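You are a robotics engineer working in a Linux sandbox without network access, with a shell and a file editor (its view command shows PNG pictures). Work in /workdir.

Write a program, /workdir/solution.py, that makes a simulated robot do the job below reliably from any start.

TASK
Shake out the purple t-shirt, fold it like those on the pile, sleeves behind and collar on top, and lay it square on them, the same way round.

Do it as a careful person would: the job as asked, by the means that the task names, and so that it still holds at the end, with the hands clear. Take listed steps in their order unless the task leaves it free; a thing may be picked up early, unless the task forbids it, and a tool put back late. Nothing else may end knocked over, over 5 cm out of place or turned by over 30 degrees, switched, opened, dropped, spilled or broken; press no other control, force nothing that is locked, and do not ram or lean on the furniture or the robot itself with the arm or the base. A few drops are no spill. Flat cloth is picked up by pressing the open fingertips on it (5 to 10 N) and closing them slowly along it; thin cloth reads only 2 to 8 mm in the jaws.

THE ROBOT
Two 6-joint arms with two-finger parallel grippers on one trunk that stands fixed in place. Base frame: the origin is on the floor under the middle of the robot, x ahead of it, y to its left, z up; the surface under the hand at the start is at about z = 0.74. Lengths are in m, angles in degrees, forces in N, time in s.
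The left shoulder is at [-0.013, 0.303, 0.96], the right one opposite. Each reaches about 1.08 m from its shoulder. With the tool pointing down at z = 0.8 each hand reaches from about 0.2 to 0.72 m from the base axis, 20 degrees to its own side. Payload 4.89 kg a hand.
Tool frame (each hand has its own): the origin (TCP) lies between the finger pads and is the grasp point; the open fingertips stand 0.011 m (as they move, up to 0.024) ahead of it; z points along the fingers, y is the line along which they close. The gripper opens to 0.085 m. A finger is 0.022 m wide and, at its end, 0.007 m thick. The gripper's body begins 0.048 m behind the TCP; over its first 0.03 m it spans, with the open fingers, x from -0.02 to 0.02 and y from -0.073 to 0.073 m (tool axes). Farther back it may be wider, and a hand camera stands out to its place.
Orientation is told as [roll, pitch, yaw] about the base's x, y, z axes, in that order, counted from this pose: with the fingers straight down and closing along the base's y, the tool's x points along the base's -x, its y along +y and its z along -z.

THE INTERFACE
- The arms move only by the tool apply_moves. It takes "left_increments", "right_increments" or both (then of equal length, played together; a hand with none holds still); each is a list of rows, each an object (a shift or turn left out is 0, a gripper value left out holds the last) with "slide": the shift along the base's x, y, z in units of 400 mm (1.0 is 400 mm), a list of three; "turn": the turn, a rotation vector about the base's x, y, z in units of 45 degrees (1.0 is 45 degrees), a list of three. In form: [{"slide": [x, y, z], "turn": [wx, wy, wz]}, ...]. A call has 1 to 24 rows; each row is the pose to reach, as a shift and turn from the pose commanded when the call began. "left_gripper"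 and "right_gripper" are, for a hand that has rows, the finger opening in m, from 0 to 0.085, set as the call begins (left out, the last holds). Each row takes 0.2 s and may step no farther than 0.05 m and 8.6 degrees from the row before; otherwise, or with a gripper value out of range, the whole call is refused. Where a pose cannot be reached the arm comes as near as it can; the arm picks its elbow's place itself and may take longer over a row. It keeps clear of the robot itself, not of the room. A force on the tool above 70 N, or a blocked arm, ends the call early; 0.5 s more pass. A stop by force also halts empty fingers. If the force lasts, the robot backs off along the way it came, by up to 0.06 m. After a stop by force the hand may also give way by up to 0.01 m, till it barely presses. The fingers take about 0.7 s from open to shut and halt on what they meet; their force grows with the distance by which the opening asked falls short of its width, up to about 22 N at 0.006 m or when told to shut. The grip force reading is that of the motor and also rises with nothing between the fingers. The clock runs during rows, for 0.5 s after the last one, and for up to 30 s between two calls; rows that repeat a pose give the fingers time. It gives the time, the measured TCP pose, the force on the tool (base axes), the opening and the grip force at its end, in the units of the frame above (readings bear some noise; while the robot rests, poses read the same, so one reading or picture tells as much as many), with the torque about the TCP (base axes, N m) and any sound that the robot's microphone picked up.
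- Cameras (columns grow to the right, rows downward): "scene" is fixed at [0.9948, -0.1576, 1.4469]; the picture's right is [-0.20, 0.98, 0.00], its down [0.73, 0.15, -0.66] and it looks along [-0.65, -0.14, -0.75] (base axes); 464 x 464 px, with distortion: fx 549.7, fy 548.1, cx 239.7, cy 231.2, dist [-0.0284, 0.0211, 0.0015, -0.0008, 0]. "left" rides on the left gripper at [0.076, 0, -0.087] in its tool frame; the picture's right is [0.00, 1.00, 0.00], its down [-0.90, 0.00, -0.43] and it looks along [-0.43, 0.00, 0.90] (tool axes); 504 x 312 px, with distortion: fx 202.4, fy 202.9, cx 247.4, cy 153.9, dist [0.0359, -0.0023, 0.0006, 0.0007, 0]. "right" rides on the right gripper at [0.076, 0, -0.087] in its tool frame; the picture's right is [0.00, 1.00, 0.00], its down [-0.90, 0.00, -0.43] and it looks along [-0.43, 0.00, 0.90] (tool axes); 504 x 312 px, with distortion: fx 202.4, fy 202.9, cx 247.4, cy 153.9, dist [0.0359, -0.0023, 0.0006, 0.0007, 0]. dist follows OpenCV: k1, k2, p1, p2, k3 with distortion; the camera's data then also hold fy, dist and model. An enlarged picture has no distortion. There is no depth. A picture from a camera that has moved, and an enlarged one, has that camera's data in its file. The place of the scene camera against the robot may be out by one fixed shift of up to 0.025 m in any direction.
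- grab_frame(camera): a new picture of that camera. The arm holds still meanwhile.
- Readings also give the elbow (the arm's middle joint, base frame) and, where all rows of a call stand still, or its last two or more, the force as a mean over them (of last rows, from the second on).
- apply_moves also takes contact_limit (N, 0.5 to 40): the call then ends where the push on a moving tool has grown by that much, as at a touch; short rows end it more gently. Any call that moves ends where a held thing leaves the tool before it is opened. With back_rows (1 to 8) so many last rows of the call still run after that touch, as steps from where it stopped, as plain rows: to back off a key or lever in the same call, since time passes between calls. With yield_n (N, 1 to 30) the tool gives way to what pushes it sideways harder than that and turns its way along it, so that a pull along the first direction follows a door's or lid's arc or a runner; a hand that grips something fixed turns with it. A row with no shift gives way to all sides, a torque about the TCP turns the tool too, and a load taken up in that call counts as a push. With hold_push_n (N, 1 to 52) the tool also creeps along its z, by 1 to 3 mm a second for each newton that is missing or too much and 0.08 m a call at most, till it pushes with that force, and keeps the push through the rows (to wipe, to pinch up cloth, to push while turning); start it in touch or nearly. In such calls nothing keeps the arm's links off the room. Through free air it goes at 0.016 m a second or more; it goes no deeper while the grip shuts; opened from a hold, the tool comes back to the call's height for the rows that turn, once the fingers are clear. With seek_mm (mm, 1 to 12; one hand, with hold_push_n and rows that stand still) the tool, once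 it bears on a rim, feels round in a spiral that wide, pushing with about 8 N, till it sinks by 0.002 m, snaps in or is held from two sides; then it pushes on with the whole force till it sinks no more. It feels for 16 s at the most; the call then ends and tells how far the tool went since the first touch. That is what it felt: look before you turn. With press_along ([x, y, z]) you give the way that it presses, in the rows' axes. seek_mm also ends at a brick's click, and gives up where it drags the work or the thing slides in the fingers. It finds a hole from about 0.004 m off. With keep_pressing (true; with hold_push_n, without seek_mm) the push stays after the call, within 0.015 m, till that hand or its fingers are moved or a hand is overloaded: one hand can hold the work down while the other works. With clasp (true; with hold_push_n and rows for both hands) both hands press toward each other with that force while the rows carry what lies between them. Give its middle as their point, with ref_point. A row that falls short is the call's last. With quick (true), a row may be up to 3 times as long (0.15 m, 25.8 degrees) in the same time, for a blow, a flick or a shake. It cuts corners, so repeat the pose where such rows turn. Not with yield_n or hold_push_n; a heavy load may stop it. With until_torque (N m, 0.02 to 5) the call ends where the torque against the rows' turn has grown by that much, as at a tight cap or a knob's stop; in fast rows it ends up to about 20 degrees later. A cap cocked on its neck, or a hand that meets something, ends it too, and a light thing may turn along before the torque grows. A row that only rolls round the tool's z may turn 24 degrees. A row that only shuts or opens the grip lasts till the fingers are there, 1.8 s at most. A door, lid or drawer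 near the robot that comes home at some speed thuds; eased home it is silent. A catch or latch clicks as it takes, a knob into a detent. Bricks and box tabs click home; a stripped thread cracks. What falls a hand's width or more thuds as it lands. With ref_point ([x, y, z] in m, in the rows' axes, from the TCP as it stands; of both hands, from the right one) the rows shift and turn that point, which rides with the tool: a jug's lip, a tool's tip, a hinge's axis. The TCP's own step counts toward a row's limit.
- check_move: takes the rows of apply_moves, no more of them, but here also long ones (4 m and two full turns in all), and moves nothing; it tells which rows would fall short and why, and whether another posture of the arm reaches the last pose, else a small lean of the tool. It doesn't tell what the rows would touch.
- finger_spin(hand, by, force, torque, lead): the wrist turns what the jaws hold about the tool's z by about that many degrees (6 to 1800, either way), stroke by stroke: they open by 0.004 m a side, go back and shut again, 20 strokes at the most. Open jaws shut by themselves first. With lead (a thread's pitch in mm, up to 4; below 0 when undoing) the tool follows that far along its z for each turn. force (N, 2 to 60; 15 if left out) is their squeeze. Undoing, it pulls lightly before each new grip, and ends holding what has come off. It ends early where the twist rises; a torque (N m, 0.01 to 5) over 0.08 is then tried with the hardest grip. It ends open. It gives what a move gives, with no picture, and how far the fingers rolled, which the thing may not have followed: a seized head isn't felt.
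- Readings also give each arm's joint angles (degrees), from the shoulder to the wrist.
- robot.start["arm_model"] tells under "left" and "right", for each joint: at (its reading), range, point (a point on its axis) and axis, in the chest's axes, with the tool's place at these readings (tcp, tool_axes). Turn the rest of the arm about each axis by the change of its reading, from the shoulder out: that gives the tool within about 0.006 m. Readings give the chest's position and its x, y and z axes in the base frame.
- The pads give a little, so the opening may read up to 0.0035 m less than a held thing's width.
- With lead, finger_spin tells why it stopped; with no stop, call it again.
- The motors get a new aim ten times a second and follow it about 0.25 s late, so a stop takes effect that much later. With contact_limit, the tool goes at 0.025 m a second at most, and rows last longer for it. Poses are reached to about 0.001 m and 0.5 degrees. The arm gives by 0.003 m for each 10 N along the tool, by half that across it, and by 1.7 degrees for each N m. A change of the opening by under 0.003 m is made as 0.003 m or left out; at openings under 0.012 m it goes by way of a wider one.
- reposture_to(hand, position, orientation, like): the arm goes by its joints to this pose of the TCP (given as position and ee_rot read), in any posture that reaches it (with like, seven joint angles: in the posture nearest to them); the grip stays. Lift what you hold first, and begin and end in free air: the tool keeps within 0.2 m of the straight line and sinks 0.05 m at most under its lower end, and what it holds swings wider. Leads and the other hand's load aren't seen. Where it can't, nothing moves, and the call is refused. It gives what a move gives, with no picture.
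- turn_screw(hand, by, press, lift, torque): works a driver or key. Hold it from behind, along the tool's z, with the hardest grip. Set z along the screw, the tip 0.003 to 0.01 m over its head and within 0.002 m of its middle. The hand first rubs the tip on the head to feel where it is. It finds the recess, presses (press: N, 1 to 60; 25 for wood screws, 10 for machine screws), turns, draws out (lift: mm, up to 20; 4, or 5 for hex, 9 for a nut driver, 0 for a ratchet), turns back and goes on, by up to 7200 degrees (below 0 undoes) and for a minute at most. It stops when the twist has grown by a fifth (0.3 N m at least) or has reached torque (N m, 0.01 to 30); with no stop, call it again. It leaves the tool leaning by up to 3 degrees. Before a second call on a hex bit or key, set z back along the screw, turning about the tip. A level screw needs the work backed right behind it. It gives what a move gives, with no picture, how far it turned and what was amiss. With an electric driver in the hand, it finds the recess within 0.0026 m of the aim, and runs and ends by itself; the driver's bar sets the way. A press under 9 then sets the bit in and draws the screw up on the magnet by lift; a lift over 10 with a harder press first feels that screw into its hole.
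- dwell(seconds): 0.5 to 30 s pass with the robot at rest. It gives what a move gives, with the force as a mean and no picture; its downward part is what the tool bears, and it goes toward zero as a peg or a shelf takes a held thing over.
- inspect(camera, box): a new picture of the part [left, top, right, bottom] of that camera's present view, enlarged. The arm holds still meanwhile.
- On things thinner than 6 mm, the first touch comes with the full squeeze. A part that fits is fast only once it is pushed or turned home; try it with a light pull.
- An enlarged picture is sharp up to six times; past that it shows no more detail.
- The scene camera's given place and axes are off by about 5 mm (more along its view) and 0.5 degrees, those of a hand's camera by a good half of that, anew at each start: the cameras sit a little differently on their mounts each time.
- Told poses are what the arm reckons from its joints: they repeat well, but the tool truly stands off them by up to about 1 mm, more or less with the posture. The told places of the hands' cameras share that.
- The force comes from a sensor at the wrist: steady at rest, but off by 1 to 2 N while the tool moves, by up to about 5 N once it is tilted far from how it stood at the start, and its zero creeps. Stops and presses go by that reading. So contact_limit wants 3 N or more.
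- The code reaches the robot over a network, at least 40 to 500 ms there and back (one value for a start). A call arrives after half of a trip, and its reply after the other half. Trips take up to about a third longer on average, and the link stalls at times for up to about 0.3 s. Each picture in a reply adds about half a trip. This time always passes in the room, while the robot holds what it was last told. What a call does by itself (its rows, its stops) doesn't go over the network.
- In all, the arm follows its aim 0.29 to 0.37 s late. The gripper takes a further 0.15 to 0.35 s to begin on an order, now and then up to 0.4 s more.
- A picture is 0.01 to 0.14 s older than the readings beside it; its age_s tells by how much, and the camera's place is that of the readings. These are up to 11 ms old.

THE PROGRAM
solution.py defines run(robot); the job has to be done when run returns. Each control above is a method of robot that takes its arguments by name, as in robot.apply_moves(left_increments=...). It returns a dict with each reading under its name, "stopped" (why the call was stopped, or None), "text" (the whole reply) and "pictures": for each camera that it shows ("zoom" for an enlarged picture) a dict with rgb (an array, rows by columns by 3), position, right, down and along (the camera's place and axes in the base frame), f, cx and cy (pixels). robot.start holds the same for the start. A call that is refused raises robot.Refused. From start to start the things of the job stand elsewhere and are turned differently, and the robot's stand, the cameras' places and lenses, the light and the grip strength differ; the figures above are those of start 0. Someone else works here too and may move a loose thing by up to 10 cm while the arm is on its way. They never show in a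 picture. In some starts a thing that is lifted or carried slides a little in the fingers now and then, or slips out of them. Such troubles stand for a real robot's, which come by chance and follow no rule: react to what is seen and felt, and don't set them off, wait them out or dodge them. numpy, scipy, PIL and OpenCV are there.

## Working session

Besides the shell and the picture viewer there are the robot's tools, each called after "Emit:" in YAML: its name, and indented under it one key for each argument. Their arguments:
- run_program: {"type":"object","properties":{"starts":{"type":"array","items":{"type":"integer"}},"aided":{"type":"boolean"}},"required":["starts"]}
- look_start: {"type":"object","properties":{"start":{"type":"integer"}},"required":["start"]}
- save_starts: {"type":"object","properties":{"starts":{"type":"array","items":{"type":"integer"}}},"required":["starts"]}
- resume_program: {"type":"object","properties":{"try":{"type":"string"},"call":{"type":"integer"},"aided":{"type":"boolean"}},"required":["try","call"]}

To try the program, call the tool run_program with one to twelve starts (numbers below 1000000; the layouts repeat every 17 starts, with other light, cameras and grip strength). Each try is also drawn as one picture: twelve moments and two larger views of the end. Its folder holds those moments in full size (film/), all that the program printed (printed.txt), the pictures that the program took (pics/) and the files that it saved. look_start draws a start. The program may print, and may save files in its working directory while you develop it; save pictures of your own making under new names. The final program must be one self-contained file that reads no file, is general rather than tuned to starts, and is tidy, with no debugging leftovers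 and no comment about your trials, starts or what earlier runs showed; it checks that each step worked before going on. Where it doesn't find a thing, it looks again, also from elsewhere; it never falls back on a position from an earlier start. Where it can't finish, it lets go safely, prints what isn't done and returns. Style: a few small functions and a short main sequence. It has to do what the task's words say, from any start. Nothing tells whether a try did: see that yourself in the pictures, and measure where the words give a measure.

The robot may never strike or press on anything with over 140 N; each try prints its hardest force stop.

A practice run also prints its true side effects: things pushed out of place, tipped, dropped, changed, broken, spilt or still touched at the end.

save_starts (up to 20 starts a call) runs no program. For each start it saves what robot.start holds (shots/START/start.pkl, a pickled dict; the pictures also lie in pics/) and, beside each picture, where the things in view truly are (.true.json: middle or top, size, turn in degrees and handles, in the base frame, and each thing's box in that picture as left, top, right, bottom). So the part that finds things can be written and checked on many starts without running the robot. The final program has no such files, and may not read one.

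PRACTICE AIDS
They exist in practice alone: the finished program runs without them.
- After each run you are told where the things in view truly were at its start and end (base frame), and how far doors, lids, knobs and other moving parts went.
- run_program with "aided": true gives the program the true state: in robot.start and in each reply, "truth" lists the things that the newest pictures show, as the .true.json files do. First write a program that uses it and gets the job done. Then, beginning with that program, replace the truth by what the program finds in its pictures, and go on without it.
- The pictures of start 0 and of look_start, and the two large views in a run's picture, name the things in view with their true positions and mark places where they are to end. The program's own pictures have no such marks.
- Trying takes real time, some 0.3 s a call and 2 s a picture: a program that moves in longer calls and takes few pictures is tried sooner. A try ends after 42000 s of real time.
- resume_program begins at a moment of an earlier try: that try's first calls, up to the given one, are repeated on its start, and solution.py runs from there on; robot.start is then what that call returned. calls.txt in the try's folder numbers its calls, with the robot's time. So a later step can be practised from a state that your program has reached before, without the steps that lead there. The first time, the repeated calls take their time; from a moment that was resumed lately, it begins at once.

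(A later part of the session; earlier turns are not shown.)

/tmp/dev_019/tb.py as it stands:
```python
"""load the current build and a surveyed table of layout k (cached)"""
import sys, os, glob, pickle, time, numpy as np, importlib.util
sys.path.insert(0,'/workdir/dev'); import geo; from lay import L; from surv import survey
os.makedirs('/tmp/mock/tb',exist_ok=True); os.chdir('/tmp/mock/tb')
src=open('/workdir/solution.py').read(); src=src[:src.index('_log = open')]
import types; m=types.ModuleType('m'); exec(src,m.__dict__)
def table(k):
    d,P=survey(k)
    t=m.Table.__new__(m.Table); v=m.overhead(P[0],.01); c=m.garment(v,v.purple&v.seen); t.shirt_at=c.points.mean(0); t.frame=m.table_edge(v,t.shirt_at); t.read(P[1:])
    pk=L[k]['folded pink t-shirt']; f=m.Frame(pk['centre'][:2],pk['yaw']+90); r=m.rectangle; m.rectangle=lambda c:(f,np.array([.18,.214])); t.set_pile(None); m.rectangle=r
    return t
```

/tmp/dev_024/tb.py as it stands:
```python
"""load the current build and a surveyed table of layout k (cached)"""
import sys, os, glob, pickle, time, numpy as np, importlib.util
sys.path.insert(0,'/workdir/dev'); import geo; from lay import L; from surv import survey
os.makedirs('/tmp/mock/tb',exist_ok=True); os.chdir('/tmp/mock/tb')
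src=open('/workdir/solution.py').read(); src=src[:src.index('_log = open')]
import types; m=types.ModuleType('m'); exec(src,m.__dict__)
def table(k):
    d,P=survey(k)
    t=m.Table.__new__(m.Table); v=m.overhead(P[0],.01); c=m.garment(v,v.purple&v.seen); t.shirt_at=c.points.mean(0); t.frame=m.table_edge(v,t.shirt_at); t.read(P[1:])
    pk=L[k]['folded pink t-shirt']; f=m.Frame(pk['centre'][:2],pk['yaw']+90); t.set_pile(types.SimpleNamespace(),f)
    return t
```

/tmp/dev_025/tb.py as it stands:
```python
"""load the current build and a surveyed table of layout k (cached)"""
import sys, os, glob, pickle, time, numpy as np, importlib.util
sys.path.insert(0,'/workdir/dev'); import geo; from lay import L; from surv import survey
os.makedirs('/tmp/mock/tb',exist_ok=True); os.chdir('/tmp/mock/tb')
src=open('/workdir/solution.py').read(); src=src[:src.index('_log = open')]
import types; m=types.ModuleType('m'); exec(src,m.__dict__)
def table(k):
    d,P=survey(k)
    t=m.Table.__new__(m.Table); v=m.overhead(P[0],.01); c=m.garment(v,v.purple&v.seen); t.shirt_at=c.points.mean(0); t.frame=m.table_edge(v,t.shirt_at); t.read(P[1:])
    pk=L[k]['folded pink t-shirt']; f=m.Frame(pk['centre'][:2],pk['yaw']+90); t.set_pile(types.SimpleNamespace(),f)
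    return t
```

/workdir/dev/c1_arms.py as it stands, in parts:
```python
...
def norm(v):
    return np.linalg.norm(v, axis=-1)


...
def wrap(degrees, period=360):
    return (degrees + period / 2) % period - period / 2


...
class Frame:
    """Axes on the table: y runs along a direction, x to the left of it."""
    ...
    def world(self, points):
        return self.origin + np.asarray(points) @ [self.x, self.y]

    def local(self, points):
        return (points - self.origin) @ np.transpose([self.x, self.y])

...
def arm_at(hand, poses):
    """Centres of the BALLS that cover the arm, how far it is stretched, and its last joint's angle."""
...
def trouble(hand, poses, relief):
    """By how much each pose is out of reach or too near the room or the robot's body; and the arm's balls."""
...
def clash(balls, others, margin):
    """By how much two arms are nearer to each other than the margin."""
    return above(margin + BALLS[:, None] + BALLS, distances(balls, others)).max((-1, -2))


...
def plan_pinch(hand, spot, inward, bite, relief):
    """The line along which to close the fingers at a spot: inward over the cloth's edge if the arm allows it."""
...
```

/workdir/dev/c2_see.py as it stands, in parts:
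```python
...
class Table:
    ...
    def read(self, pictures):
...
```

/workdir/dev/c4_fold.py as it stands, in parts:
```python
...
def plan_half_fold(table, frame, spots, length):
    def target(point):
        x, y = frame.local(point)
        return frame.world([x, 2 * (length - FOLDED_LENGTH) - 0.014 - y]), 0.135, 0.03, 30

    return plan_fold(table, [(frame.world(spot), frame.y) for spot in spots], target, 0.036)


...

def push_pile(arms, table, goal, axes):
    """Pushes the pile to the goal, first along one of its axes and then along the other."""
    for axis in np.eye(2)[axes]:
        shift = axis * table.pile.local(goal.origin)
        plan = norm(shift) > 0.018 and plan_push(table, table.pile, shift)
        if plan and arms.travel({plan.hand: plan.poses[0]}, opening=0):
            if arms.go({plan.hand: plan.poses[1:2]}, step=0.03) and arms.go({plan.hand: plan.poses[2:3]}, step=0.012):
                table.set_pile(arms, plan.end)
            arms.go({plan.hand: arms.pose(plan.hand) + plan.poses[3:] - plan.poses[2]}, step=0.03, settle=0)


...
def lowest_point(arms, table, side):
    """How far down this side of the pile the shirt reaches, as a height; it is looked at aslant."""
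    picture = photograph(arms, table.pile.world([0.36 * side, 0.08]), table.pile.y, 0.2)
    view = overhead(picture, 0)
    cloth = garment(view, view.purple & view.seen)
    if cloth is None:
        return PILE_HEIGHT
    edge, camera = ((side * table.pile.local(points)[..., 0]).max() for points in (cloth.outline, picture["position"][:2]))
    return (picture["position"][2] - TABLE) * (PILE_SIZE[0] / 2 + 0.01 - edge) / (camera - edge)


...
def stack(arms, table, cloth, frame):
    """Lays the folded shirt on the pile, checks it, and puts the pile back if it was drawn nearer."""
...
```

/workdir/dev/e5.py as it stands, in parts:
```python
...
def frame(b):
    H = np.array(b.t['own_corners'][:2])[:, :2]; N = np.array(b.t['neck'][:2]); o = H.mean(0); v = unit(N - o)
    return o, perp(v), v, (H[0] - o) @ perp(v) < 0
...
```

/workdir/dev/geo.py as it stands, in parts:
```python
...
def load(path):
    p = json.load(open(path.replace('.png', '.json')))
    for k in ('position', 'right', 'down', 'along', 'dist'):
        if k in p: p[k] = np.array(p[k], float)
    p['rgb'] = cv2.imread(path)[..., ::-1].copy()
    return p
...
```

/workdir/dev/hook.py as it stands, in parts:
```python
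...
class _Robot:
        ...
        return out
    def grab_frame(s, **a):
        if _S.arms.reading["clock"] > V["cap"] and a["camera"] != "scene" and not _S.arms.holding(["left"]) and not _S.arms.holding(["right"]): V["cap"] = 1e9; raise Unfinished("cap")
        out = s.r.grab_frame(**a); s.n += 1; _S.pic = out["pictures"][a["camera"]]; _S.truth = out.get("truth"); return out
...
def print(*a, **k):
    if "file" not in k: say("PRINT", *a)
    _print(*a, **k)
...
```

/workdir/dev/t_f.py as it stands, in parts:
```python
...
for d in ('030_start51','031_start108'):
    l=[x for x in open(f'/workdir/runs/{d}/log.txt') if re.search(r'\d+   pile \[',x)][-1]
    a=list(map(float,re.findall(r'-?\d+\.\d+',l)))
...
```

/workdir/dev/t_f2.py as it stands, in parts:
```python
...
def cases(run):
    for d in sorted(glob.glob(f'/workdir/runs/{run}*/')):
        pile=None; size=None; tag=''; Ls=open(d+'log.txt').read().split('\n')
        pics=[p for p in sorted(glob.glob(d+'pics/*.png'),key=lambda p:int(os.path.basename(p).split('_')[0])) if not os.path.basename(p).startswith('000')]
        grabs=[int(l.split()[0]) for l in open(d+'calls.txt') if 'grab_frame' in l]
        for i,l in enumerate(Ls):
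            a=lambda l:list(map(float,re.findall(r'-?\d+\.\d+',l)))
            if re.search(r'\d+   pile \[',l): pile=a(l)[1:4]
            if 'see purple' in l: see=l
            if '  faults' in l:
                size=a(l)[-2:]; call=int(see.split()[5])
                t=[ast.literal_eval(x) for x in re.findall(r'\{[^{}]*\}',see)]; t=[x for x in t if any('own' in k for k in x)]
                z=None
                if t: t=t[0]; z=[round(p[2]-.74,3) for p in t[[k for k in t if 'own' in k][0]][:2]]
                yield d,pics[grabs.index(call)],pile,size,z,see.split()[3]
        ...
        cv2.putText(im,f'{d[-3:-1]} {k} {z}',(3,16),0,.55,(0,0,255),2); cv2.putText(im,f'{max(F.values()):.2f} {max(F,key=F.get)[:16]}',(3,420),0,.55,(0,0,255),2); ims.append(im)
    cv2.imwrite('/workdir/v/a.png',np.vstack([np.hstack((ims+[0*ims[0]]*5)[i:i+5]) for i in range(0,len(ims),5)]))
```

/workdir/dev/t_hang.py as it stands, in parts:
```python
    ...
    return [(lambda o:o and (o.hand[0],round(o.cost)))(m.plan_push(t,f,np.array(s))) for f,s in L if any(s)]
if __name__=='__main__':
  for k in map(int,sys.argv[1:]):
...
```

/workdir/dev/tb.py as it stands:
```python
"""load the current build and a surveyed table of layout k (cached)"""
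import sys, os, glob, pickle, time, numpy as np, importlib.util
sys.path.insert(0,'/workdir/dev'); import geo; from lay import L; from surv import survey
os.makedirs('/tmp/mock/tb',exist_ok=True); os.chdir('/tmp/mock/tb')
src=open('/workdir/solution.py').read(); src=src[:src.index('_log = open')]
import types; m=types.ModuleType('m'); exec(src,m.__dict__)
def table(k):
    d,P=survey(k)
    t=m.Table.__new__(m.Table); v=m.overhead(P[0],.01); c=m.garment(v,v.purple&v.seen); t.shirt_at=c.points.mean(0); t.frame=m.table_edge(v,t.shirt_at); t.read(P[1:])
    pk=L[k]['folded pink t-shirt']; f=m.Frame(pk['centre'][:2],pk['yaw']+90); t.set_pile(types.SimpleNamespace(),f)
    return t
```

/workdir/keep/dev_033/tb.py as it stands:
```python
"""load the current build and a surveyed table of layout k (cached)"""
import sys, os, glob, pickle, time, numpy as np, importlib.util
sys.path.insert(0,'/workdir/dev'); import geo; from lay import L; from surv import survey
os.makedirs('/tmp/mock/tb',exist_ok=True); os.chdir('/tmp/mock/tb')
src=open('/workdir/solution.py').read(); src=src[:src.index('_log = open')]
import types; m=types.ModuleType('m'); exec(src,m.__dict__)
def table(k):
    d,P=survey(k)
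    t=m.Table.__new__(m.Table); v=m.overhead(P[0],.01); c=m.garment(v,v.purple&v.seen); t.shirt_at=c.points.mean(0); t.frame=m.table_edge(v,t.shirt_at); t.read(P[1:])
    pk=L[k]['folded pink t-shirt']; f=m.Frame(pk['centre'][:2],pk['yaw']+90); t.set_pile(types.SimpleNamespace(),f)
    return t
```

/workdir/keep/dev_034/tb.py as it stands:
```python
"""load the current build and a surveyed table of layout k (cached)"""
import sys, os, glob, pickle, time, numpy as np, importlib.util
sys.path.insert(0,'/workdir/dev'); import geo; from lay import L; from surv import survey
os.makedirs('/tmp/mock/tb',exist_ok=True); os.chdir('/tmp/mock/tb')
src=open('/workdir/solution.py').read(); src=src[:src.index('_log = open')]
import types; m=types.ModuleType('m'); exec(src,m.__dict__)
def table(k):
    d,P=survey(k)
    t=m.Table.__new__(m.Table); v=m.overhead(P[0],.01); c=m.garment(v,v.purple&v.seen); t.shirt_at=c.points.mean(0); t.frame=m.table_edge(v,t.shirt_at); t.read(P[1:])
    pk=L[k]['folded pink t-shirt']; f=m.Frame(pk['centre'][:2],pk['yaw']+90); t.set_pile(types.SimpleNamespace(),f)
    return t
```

```bash
cd /workdir; F(){ sed "s/{'centre.*//" runs/034_start$1/log.txt | grep -v -E "SHORT|route" | awk -v a=$2 -v b=$3 '$1>=a && $1<=b' | cut -c1-220; }; echo 44; F 44 248 376; echo 50; F 50 323 430
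```

```text
44
 248.5   see purple 10 call 99 [0.761, 0.076] area 0.0356 emblem 0 whole True 
 251.3   see pink 10 call 101 [0.744, -0.165] area 0.0371 emblem 50 whole True 
 251.3   rect [0.743, -0.166] 14.8 [0.177, 0.211] extent [[-0.091, -0.108], [0.091, 0.112]]
 251.3   pile [0.743, -0.166] 14.8
 251.3 lay_on_pile call 101
 251.3   rect [0.761, 0.076] -69.3 [0.174, 0.207] extent [[-0.089, -0.105], [0.091, 0.113]]
 251.3   delivery
 251.3   plan [[0.761, 0.076]] None cpu 1.7
 251.3   stopover
 251.3   plan [[0.761, 0.076]] (314, [([0.608, 0.036], 269)]) cpu 11.5
 251.3       left closing -69 askew 0 from [0.792, 0.178, 0.0, 0.0, 0.0, -159.307] to [0.544, 0.119, 0.025, -3.585, 30.715, -0.727] leans [0, 0, 0, 0, 0, 0, 0, 11, 17, 24, 24, 31, 31]
 251.3       right closing -69 askew 0 from [0.671, 0.132, 0.0, -28.065, -10.601, 20.693] to [0.674, 0.117, 0.025, 11.382, 12.317, 179.273] leans [30, 24, 21, 21, 8, 11, 27, 31, 30, 24, 24, 21, 17]
 278.3   pinch True ('left', 0.0067, [0.009, -0.023, 0.008], [-1.1, 3.1, 13.0]) ('right', 0.0067, [0.008, -0.021, 0.009], [0.6, 2.4, 12.6])
 291.3   release ('left', 0.0064, [-0.001, 0.0, -0.001]) ('right', 0.0061, [0.0, 0.0, 0.0])
 299.3   see purple 11 call 113 [0.609, 0.046] area 0.0384 emblem 33 whole True 
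 299.3   rect [0.608, 0.049] 278.3 [0.182, 0.221] extent [[-0.101, -0.117], [0.095, 0.118]]
 299.3   delivery
 299.3   plan [[0.608, 0.049]] (98, [([0.743, -0.166], 15)]) cpu 1.9
 299.3       left closing -82 askew 0 from [0.663, 0.15, 0.0, 0.0, 0.0, -171.727] to [0.641, -0.121, 0.067, -29.688, -4.317, -75.245] leans [0, 0, 0, 0, 0, 8, 15, 17, 15, 22, 30, 30, 30]
 299.3       right closing -82 askew 0 from [0.526, 0.13, 0.0, -29.688, -4.317, 8.273] to [0.677, -0.254, 0.067, -28.609, -11.739, 104.755] leans [30, 24, 21, 21, 11, 11, 11, 11, 17, 24, 31, 31, 31]
 313.7   pinch False ('left', 0.0067, [0.004, -0.024, 0.008], [-0.1, 3.0, 12.6]) ('right', 0.0, [0.003, -0.021, 0.006], [-1.2, 5.9, 10.6])
 313.7   release ('left', 0.0067, [0.026, 0.247, -0.059]) ('right', 0.0, [-0.148, 0.363, -0.061])
 322.0   see purple 12 call 121 [0.61, 0.027] area 0.0383 emblem 34 whole True 
 322.0   rect [0.608, 0.031] 277.3 [0.183, 0.22] extent [[-0.103, -0.117], [0.093, 0.12]]
 322.0   delivery
 322.0   plan [[0.608, 0.031]] (98, [([0.743, -0.166], 15)]) cpu 1.9
 322.0       left closing -83 askew 0 from [0.666, 0.131, 0.0, 0.0, 0.0, -172.727] to [0.642, -0.12, 0.067, -29.759, -3.798, -75.245] leans [0, 0, 0, 0, 0, 7, 15, 22, 22, 22, 30, 30, 30]
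 322.0       right closing -83 askew 0 from [0.527, 0.113, 0.0, -29.759, -3.798, 7.273] to [0.678, -0.255, 0.067, -28.809, -11.238, 104.755] leans [30, 24, 21, 21, 11, 11, 11, 11, 17, 24, 31, 31, 31]
 332.9    STOP 125 stopped in row 1 (right hand): the held thing left the tool; the commanded pose is now the measured one
 334.6   pinch False ('left', 0.0067, [0.002, -0.002, 0.01], [-0.5, -0.6, 3.4]) ('right', 0.0, [-0.0, 0.001, 0.006], [0.2, -0.1, 0.1])
 334.6   release ('left', 0.0067, [0.026, 0.249, -0.057]) ('right', 0.0, [-0.15, 0.369, -0.061])
 346.1   see purple 13 call 130 [0.61, 0.03] area 0.0386 emblem 34 whole True 
 346.1   rect [0.61, 0.033] 272.3 [0.184, 0.221] extent [[-0.101, -0.117], [0.098, 0.119]]
 346.1   delivery
 346.1   plan [[0.61, 0.033]] (109, [([0.743, -0.166], 15)]) cpu 1.8
 346.1       left closing -88 askew 0 from [0.676, 0.127, 0.0, 0.0, 0.0, -177.727] to [0.641, -0.12, 0.067, -29.679, -8.684, -75.245] leans [0, 0, 0, 0, 0, 8, 15, 22, 22, 24, 31, 31, 31]
 346.1       right closing -88 askew 0 from [0.536, 0.122, 0.0, -29.976, -1.19, 2.273] to [0.677, -0.255, 0.067, -29.381, -16.178, 104.755] leans [30, 27, 21, 21, 11, 11, 11, 11, 17, 27, 34, 34, 34]
 359.5    STOP 136 stopped in row 1 (right hand): the held thing left the tool; the commanded pose is now the measured one
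 361.9   pinch False ('left', 0.0072, [0.002, 0.0, 0.01], [-0.2, -0.1, 4.1]) ('right', 0.0, [-0.0, 0.0, 0.006], [-0.6, 0.0, 0.4])
 361.9   release ('left', 0.0072, [0.036, 0.247, -0.057]) ('right', 0.0, [-0.141, 0.377, -0.061])
 374.3   see purple 14 call 141 [0.613, 0.033] area 0.0385 emblem 34 whole True 
 374.3   rect [0.612, 0.036] 272.3 [0.184, 0.221] extent [[-0.101, -0.116], [0.097, 0.118]]
 374.3   delivery
 374.3   plan [[0.612, 0.036]] (109, [([0.743, -0.166], 15)]) cpu 1.9
 374.3       left closing -88 askew 0 from [0.678, 0.131, 0.0, 0.0, 0.0, -177.727] to [0.641, -0.12, 0.067, -29.679, -8.684, -75.245] leans [0, 0, 0, 0, 0, 8, 15, 22, 22, 24, 31, 31, 31]
 374.3       right closing -88 askew 0 from [0.539, 0.125, 0.0, -29.976, -1.19, 2.273] to [0.677, -0.255, 0.067, -29.381, -16.178, 104.755] leans [30, 27, 21, 21, 11, 11, 11, 11, 17, 27, 34, 34, 34]
50
 323.7   see purple 12 call 124 [0.814, -0.238] area 0.0353 emblem 0 whole True 
 326.4   see pink 12 call 126 [0.452, -0.52] area 0.0372 emblem 52 whole True 
 326.4   rect [0.451, -0.519] -20.8 [0.178, 0.21] extent [[-0.091, -0.107], [0.092, 0.113]]
 326.4   pile [0.451, -0.519] -20.8
 326.4 lay_on_pile call 126
 326.4   rect [0.815, -0.237] 53.0 [0.172, 0.208] extent [[-0.091, -0.108], [0.093, 0.113]]
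 326.4   delivery
 326.4   plan [[0.815, -0.237]] None cpu 2.1
 326.4   stopover
 326.4   plan [[0.815, -0.237]] (464, [([0.624, -0.22], 255)]) cpu 34.7
 326.4       left closing 53 askew 0 from [0.713, -0.267, 0.0, -11.984, 9.021, -36.969] to [0.584, -0.123, 0.025, 12.049, 28.479, -15.325] leans [15, 15, 15, 15, 15, 8, 15, 11, 17, 24, 24, 31, 31]
 326.4       right closing 53 askew 0 from [0.815, -0.344, 0.0, 11.984, -9.021, 143.031] to [0.708, -0.157, 0.025, 15.013, 7.474, 164.675] leans [15, 15, 8, 8, 15, 24, 21, 34, 32, 21, 21, 17, 17]
 367.0   pinch True ('left', 0.0075, [0.015, 0.018, 0.01], [-0.9, -3.5, 12.1]) ('right', 0.008, [0.016, 0.018, 0.008], [-1.6, -2.4, 12.1])
 376.6   release ('left', 0.0073, [-0.0, -0.0, 0.001]) ('right', 0.0075, [-0.0, -0.0, 0.0])
 388.3   see purple 13 call 137 [0.62, -0.212] area 0.0423 emblem 29 whole True 
 388.3   rect [0.615, -0.213] 257.7 [0.203, 0.224] extent [[-0.107, -0.116], [0.104, 0.122]]
 388.3   delivery
 388.3   plan [[0.615, -0.213]] (276, [([0.451, -0.519], -21)]) cpu 5.2
 388.3       left closing -102 askew 0 from [0.713, -0.14, 0.0, 0.0, 0.0, -192.325] to [0.397, -0.413, 0.067, -21.304, 43.039, -110.828] leans [0, 0, 8, 17, 24, 32, 42, 48, 42, 27, 27, 38, 48]
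 388.3       right closing -102 askew 0 from [0.558, -0.106, 0.0, -29.309, 6.404, -12.325] to [0.34, -0.562, 0.067, -26.784, -17.179, 69.172] leans [30, 24, 27, 27, 11, 8, 8, 8, 15, 22, 22, 24, 32]
 406.4   pinch True ('left', 0.0085, [-0.004, -0.025, 0.008], [0.9, 3.2, 12.5]) ('right', 0.0025, [-0.005, -0.022, 0.008], [-0.5, 2.6, 11.9])
 418.3   release ('left', 0.0075, [0.0, 0.0, 0.0]) ('right', 0.0025, [0.0, 0.0, 0.0])
 429.0   see purple 14 call 150 [0.452, -0.52] area 0.0447 emblem 15 whole True 
 429.0   rect [0.463, -0.527] -15.8 [0.209, 0.249] extent [[-0.113, -0.128], [0.117, 0.137]]
 429.0   faults {'not showi': inf} edges [[-0.112, -0.114], [0.097, 0.142]] pile [0.178, 0.21]
```

```bash
cd /workdir/dev; cat > t_p.py <<'E'
"""show pinch spots on the picture taken at a call"""
from tb import *
import cv2,re
def pic(d,call):
    d=f'/workdir/runs/{d}/'; pics=[p for p in sorted(glob.glob(d+'pics/*.png'),key=lambda p:int(os.path.basename(p).split('_')[0])) if not os.path.basename(p).startswith('000')]
    grabs=[int(l.split()[0]) for l in open(d+'calls.txt') if 'grab_frame' in l]; return geo.load(pics[grabs.index(call)])
def ortho(P,pk,z,half=.15,res=.0007):
    g=np.stack(np.meshgrid(np.arange(half,-half,-res),np.arange(half,-half,-res)),-1)
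    ray=np.dstack([pk.world(g),np.full(g.shape[:2],.74+z)])-P['position']; dd=ray@P['along']; x,y=ray@P['right']/dd,ray@P['down']/dd
    k1,k2=P['dist'][:2]; r2=x*x+y*y; q=1+r2*(k1+r2*k2)
    return np.ascontiguousarray(cv2.remap(np.ascontiguousarray(P['rgb']),np.float32(P['f']*x*q+P['cx']),np.float32(P['fy']*y*q+P['cy']),cv2.INTER_CUBIC)[...,::-1])
if __name__=='__main__':
  ims=[]
  for d in sorted(glob.glob('/workdir/runs/034_*')):
    Ls=open(d+'/log.txt').read().split('\n'); on=False
    for l in Ls:
        a=list(map(float,re.findall(r'-?\d+\.?\d*',l.split('{')[0])))
        if re.search(r'\d (\w+) call',l): on='lay_on_pile' in l or 'push_pile' in l
        if 'see purple' in l: call=int(l.split()[5])
        if on and '  rect' in l and abs(a[4]-a[5])>0 and 'see pink' not in prev: pk=m.Frame(a[1:3],a[3])
        if on and re.search(r'(left|right) closing',l): S=(S if 'closing' in prev else [])+[(l.split()[1],a[3:8])]
        if on and '  pinch' in l:
            P=pic(os.path.basename(d),call); im=ortho(P,pk,.014); w=re.findall(r"'(\w+)', ([\d.]+)",l)
            for h,p in S:
                q=(.15-pk.local(np.array(p[:2])))/.0007; e=(.15-pk.local(np.array(p[:2])+np.array(p[3:5])/1000))/.0007
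                cv2.circle(im,tuple(map(int,q)),4,(0,255,0),-1); cv2.line(im,tuple(map(int,q)),tuple(map(int,e)),(0,255,255),1); cv2.putText(im,f'{h[0]} {dict(w)[h]}',(int(q[0])-40,int(q[1])+60),0,.6,(0,0,255),2)
            c=(.15-pk.local(P['position'][:2])); cv2.putText(im,f'{d[-2:]} {a[0]} cam{pk.local(P["position"][:2]).round(2)}',(3,16),0,.6,(0,0,255),2); ims.append(cv2.resize(im,(330,330)))
        prev=l
  cv2.imwrite('/workdir/v/a.png',np.vstack([np.hstack((ims+[0*ims[0]]*6)[i:i+6]) for i in range(0,len(ims),6)]))
E
python3 t_p.py
```

```text
(no output)
```

View /workdir/v/a.png

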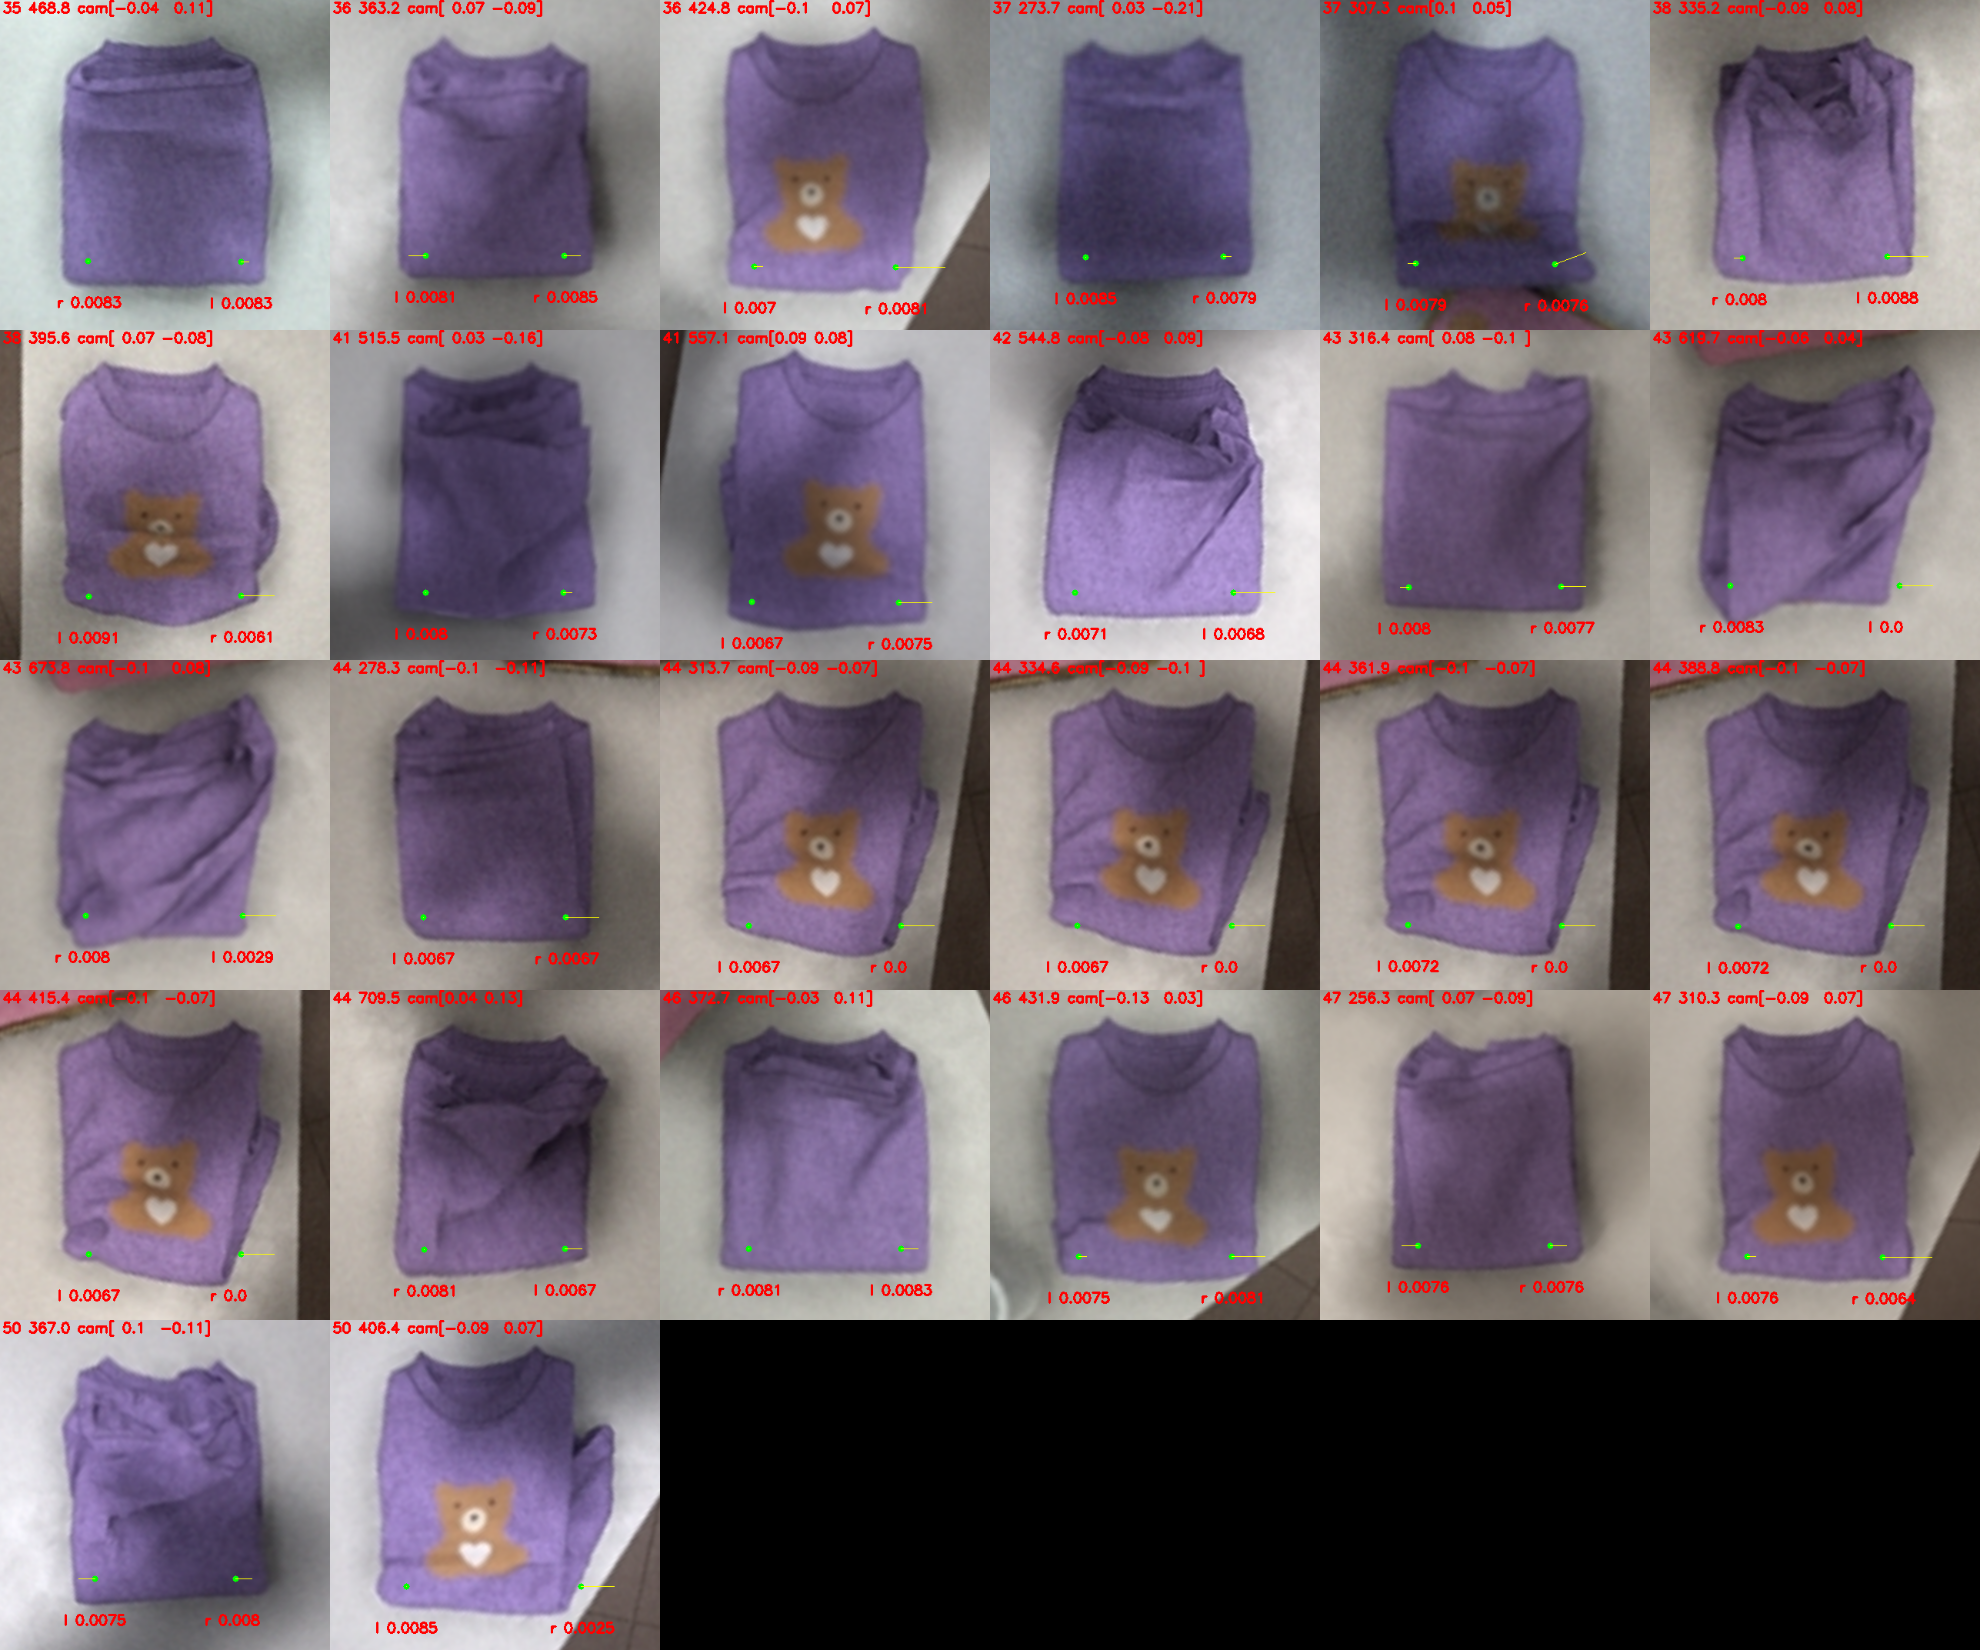

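```bash
cd /workdir/dev; cat > t_h2.py <<'E'
from tb import *
import itertools
def dbg(t,frame,spots,length=.44):
    orig=m.plan_paths
    def pp(c,w,r):
        P=orig(c,w,r)
        for h,p in P.items():
            own=m.trouble(h,p.poses,r)[0]; o=[q for k,q in P.items() if k!=h][0]
            print('    ',h,'closing',round(c[h]),'cost',round(p.cost),'own',(own*1000).round().astype(int).tolist(),'clash',(1000*m.clash(p.balls,o.balls,.035)).round().astype(int).tolist(),'span',m.arm_at(h,p.poses)[1].round(2).tolist(),'lean',m.norm(p.poses[:,3:5]).round().tolist())
        return P
    m.plan_paths=pp
    for h in m.SIDE:
        for s in spots:
            p=m.plan_pinch(h,frame.world(s),frame.y,.036,t.relief); print('  ',h,s,round(p.cost),p.askew)
    print(m.plan_half_fold(t,frame,spots,length) is not None); m.plan_paths=orig
if __name__=='__main__':
  for k,f,S in ((0,m.Frame([.93,-.279],-151.5),[[.075,.012],[-.073,.012]]),(8,m.Frame([.917,-.257],-144.5),[[.068,.012],[-.067,.012]])):
    t=table(k); print(k,t.frame.local(f.origin),m.wrap(f.angle-t.frame.angle)); dbg(t,f,np.array(S))
E
python3 t_h2.py; cd ..; grep -A3 "lay_by_hem call" runs/034_start34/log.txt | grep plan | cut -c1-150;  grep -A3 "lay_by_hem call" runs/034_start42/log.txt | grep plan | cut -c1-150; grep -E "  (hem|flat) " runs/034_start34/log.txt runs/034_start37/log.txt runs/034_start46/log.txt runs/034_start50/log.txt| cut -c10-120
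```

```text
0 [0.19041681 0.31075044] -105.957670035071
   left [0.075 0.012] 844 40
   left [-0.073  0.012] 192 65
   right [0.075 0.012] 0 0
   right [-0.073  0.012] 17 -40
False
8 [0.22133758 0.3299491 ] -98.62106046074612
   left [0.068 0.012] 895 0
   left [-0.067  0.012] 1011 0
   right [0.068 0.012] 0 0
   right [-0.067  0.012] 942 0
False
  99.1   plan [[0.549, -0.216], [0.641, -0.457]] None cpu 0.6
 101.1   plan [[0.549, -0.216], [0.639, -0.457]] None cpu 0.3
 140.7   plan [[0.881, -0.332], [0.641, -0.188]] (573, [([0.56, -0.556], 44)]) cpu 1.7
 183.0   plan [[0.461, -0.454], [0.636, -0.665]] (770, [([0.896, -0.284], 214)]) cpu 1.9
 406.4   plan [[0.525, -0.296], [0.722, -0.508]] (620, [([0.544, -0.524], 34)]) cpu 1.5
 438.2   plan [[0.462, -0.407], [0.601, -0.649]] (748, [([0.88, -0.252], 224)]) cpu 1.2
 470.4   plan [[0.983, -0.378], [0.79, -0.143]] (790, [([0.896, -0.284], 214)]) cpu 1.6
 504.4   plan [[0.979, -0.4], [0.823, -0.172]] (823, [([0.88, -0.252], 224)]) cpu 1.3
 707.6   plan [[0.855, -0.547], [0.871, -0.235]] (890, [([0.56, -0.556], 44)]) cpu 1.0
  96.8   plan [[0.518, -0.27], [0.613, -0.527]] (764, [([0.896, -0.268], 214)]) cpu 1.0
 129.9   plan [[0.981, -0.38], [0.815, -0.144]] (820, [([0.896, -0.268], 214)]) cpu 1.2
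 328.1   plan [[0.531, -0.282], [0.633, -0.546]] (550, [([0.56, -0.54], 54)]) cpu 2.1
 368.6   plan [[0.453, -0.476], [0.669, -0.624]] (885, [([0.832, -0.204], 224)]) cpu 2.0
 407.0   plan [[0.925, -0.281], [0.725, -0.105]] (852, [([0.832, -0.204], 224)]) cpu 2.1
start34/log.txt:  36.8   hem None 1
start34/log.txt:  67.4   hem ([0.715, -0.481], 36) 0.0186
start34/log.txt:  99.1   hem ([0.57, -0.343], 23) 0.0048
start34/log.txt: 101.1   hem ([0.57, -0.342], 23) 0.0047
start34/log.txt: 103.1   hem ([0.571, -0.345], 23) 0.0048
start34/log.txt: 140.7   hem ([0.768, -0.245], 240) 0.0021
start34/log.txt: 183.0   hem ([0.537, -0.58], 42) 0.0035
start34/log.txt: 224.7   hem ([0.918, -0.276], 208) 0.0025
start34/log.txt: 224.7   flat ([0.918, -0.278], 209) [0.476, 0.436]
start34/log.txt: 314.7   hem ([0.649, -0.326], -59) 0.0243
start34/log.txt: 345.0   hem ([0.794, -0.376], 228) 0.0138
start34/log.txt: 375.6   hem ([0.661, -0.292], -51) 0.0141
start34/log.txt: 406.4   hem ([0.588, -0.431], 35) 0.0072
start34/log.txt: 438.2   hem ([0.52, -0.548], 31) 0.0032
start34/log.txt: 470.4   hem ([0.91, -0.253], 222) 0.0024
start34/log.txt: 470.4   flat None [0.474, 0.399]
start34/log.txt: 504.4   hem ([0.911, -0.281], 217) 0.0029
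start34/log.txt: 504.4   flat None [0.401, 0.41]
start34/log.txt: 542.9   hem ([0.888, -0.247], 228) 0.0029
start34/log.txt: 542.9   flat None [0.39, 0.416]
start34/log.txt: 577.8   hem ([0.728, -0.379], 30) 0.0126
start34/log.txt: 613.7   hem ([0.737, -0.36], 39) 0.0112
start34/log.txt: 643.7   hem ([0.872, -0.456], 195) 0.0118
start34/log.txt: 677.3   hem ([0.824, -0.459], 85) 0.0087
start34/log.txt: 707.6   hem ([0.85, -0.381], 175) 0.0081
start37/log.txt:  35.5   hem None 1
start37/log.txt:  63.5   hem ([0.708, 0.304], -56) 0.0197
start37/log.txt:  93.3   hem ([0.689, 0.04], 48) 0.0132
start37/log.txt: 124.4   hem ([0.578, 0.208], -18) 0.001
start37/log.txt: 159.1   hem ([0.542, 0.173], -12) 0.0042
start37/log.txt: 159.1   flat ([0.544, 0.176], -12) [0.384, 0.436]
start37/log.txt: 358.1   hem ([0.641, -0.242], 57) 0.0207
start37/log.txt: 389.7   hem ([0.891, 0.255], 127) 0.0155
start37/log.txt: 420.8   hem ([0.918, 0.112], 164) 0.0056
start37/log.txt: 452.8   hem ([0.759, 0.266], 252) 0.0057
start37/log.txt: 483.2   hem ([0.771, -0.035], 87) 0.0039
start37/log.txt: 483.2   flat None [0.495, 0.372]
start37/log.txt: 517.1   hem ([0.949, 0.156], 184) 0.0038
start37/log.txt: 517.1   flat None [0.379, 0.39]
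start37/log.txt: 551.9   hem ([0.975, 0.039], 159) 0.0046
start37/log.txt: 551.9   flat None [0.372, 0.386]
start37/log.txt: 582.1   hem ([0.968, 0.084], 168) 0.005
start37/log.txt: 582.1   flat None [0.37, 0.387]
start37/log.txt: 618.6   hem ([0.688, -0.054], 65) 0.017
start37/log.txt: 652.3   hem ([0.607, 0.163], -2) 0.0088
start37/log.txt: 688.1   hem ([0.54, 0.162], -11) 0.0055
start37/log.txt: 688.1   flat None [0.394, 0.45]
start46/log.txt:  34.7   hem None 1
start46/log.txt:  64.8   hem ([0.696, -0.411], 33) 0.0199
start46/log.txt:  97.4   hem ([0.587, -0.305], 27) 0.0025
start46/log.txt:  99.5   hem ([0.587, -0.304], 28) 0.0024
start46/log.txt: 101.5   hem ([0.587, -0.304], 28) 0.0024
start46/log.txt: 132.7   hem ([0.812, -0.212], 226) 0.0023
start46/log.txt: 170.7   hem ([0.558, -0.508], 48) 0.0021
start46/log.txt: 211.6   hem ([0.923, -0.241], 202) 0.0012
start46/log.txt: 211.6   flat None [0.425, 0.432]
start46/log.txt: 250.7   hem ([0.911, -0.26], 195) 0.003
start46/log.txt: 250.7   flat ([0.911, -0.264], 196) [0.377, 0.43]
start46/log.txt: 496.8   hem ([0.505, -0.496], 244) 0.0204
start46/log.txt: 526.2   hem ([0.72, -0.509], 44) 0.0165
start46/log.txt: 528.5   hem ([0.72, -0.506], 45) 0.0168
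start46/log.txt: 562.8   hem ([0.707, -0.459], 41) 0.0175
start46/log.txt: 597.9   hem ([0.624, -0.307], 18) 0.0102
start46/log.txt: 630.5   hem ([0.608, -0.373], 30) 0.0022
start46/log.txt: 667.4   hem ([0.563, -0.491], 44) 0.0024
start46/log.txt: 704.9   hem ([0.915, -0.251], 204) 0.0031
start46/log.txt: 704.9   flat None [0.479, 0.417]
start50/log.txt:  35.8   hem None 1
start50/log.txt:  67.1   hem ([0.656, -0.282], -2) 0.0207
start50/log.txt:  97.0   hem ([0.643, -0.327], 33) 0.0057
start50/log.txt: 133.0   hem ([0.574, -0.428], 46) 0.0057
start50/log.txt: 133.0   flat None [0.396, 0.429]
start50/log.txt: 162.4   hem ([0.569, -0.424], 43) 0.0075
start50/log.txt: 200.2   hem ([0.571, -0.425], 46) 0.0059
start50/log.txt: 200.2   flat None [0.374, 0.429]
start50/log.txt: 236.5   hem ([0.622, -0.474], 51) 0.0058
start50/log.txt: 236.5   flat ([0.62, -0.472], 51) [0.374, 0.426]
start50/log.txt: 437.8   hem ([0.503, -0.448], 237) 0.0183
start50/log.txt: 469.4   hem ([0.645, -0.198], -27) 0.011
start50/log.txt: 499.0   hem ([0.707, -0.208], 5) 0.0094
start50/log.txt: 537.5   hem ([0.778, -0.366], 146) 0.0103
start50/log.txt: 571.7   hem ([0.647, -0.119], -49) 0.0122
start50/log.txt: 610.9   hem ([0.604, -0.33], 28) 0.0024
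start50/log.txt: 650.7   hem ([0.63, -0.482], 56) 0.0031
start50/log.txt: 650.7   flat ([0.63, -0.482], 56) [0.396, 0.43]
```

```bash
cd /workdir; python3 - <<'E'
import cv2,glob,numpy as np,sys,os
rows=[]
for s,a,b in ((34,18,31),(37,14,26),(47,13,26),(41,1,13),(35,1,13),(50,1,8),(46,4,10),(46,18,28),(36,17,26),(42,14,21)):
    fs=[f for f in sorted(glob.glob(f'runs/034_start{s}/v*.png')) if a<=int(os.path.basename(f)[1:3])<=b][:13]
    ims=[]
    for f in fs:
        im=cv2.resize(cv2.imread(f),(165,165),interpolation=cv2.INTER_AREA)
        cv2.putText(im,f'{s} {os.path.basename(f)[1:-4]}',(3,12),0,.42,(0,0,255),1); ims.append(im)
    rows.append(np.hstack((ims+[0*ims[0]]*13)[:13]))
cv2.imwrite('v/a.png',np.vstack(rows))
E
```

```text
(no output)
```

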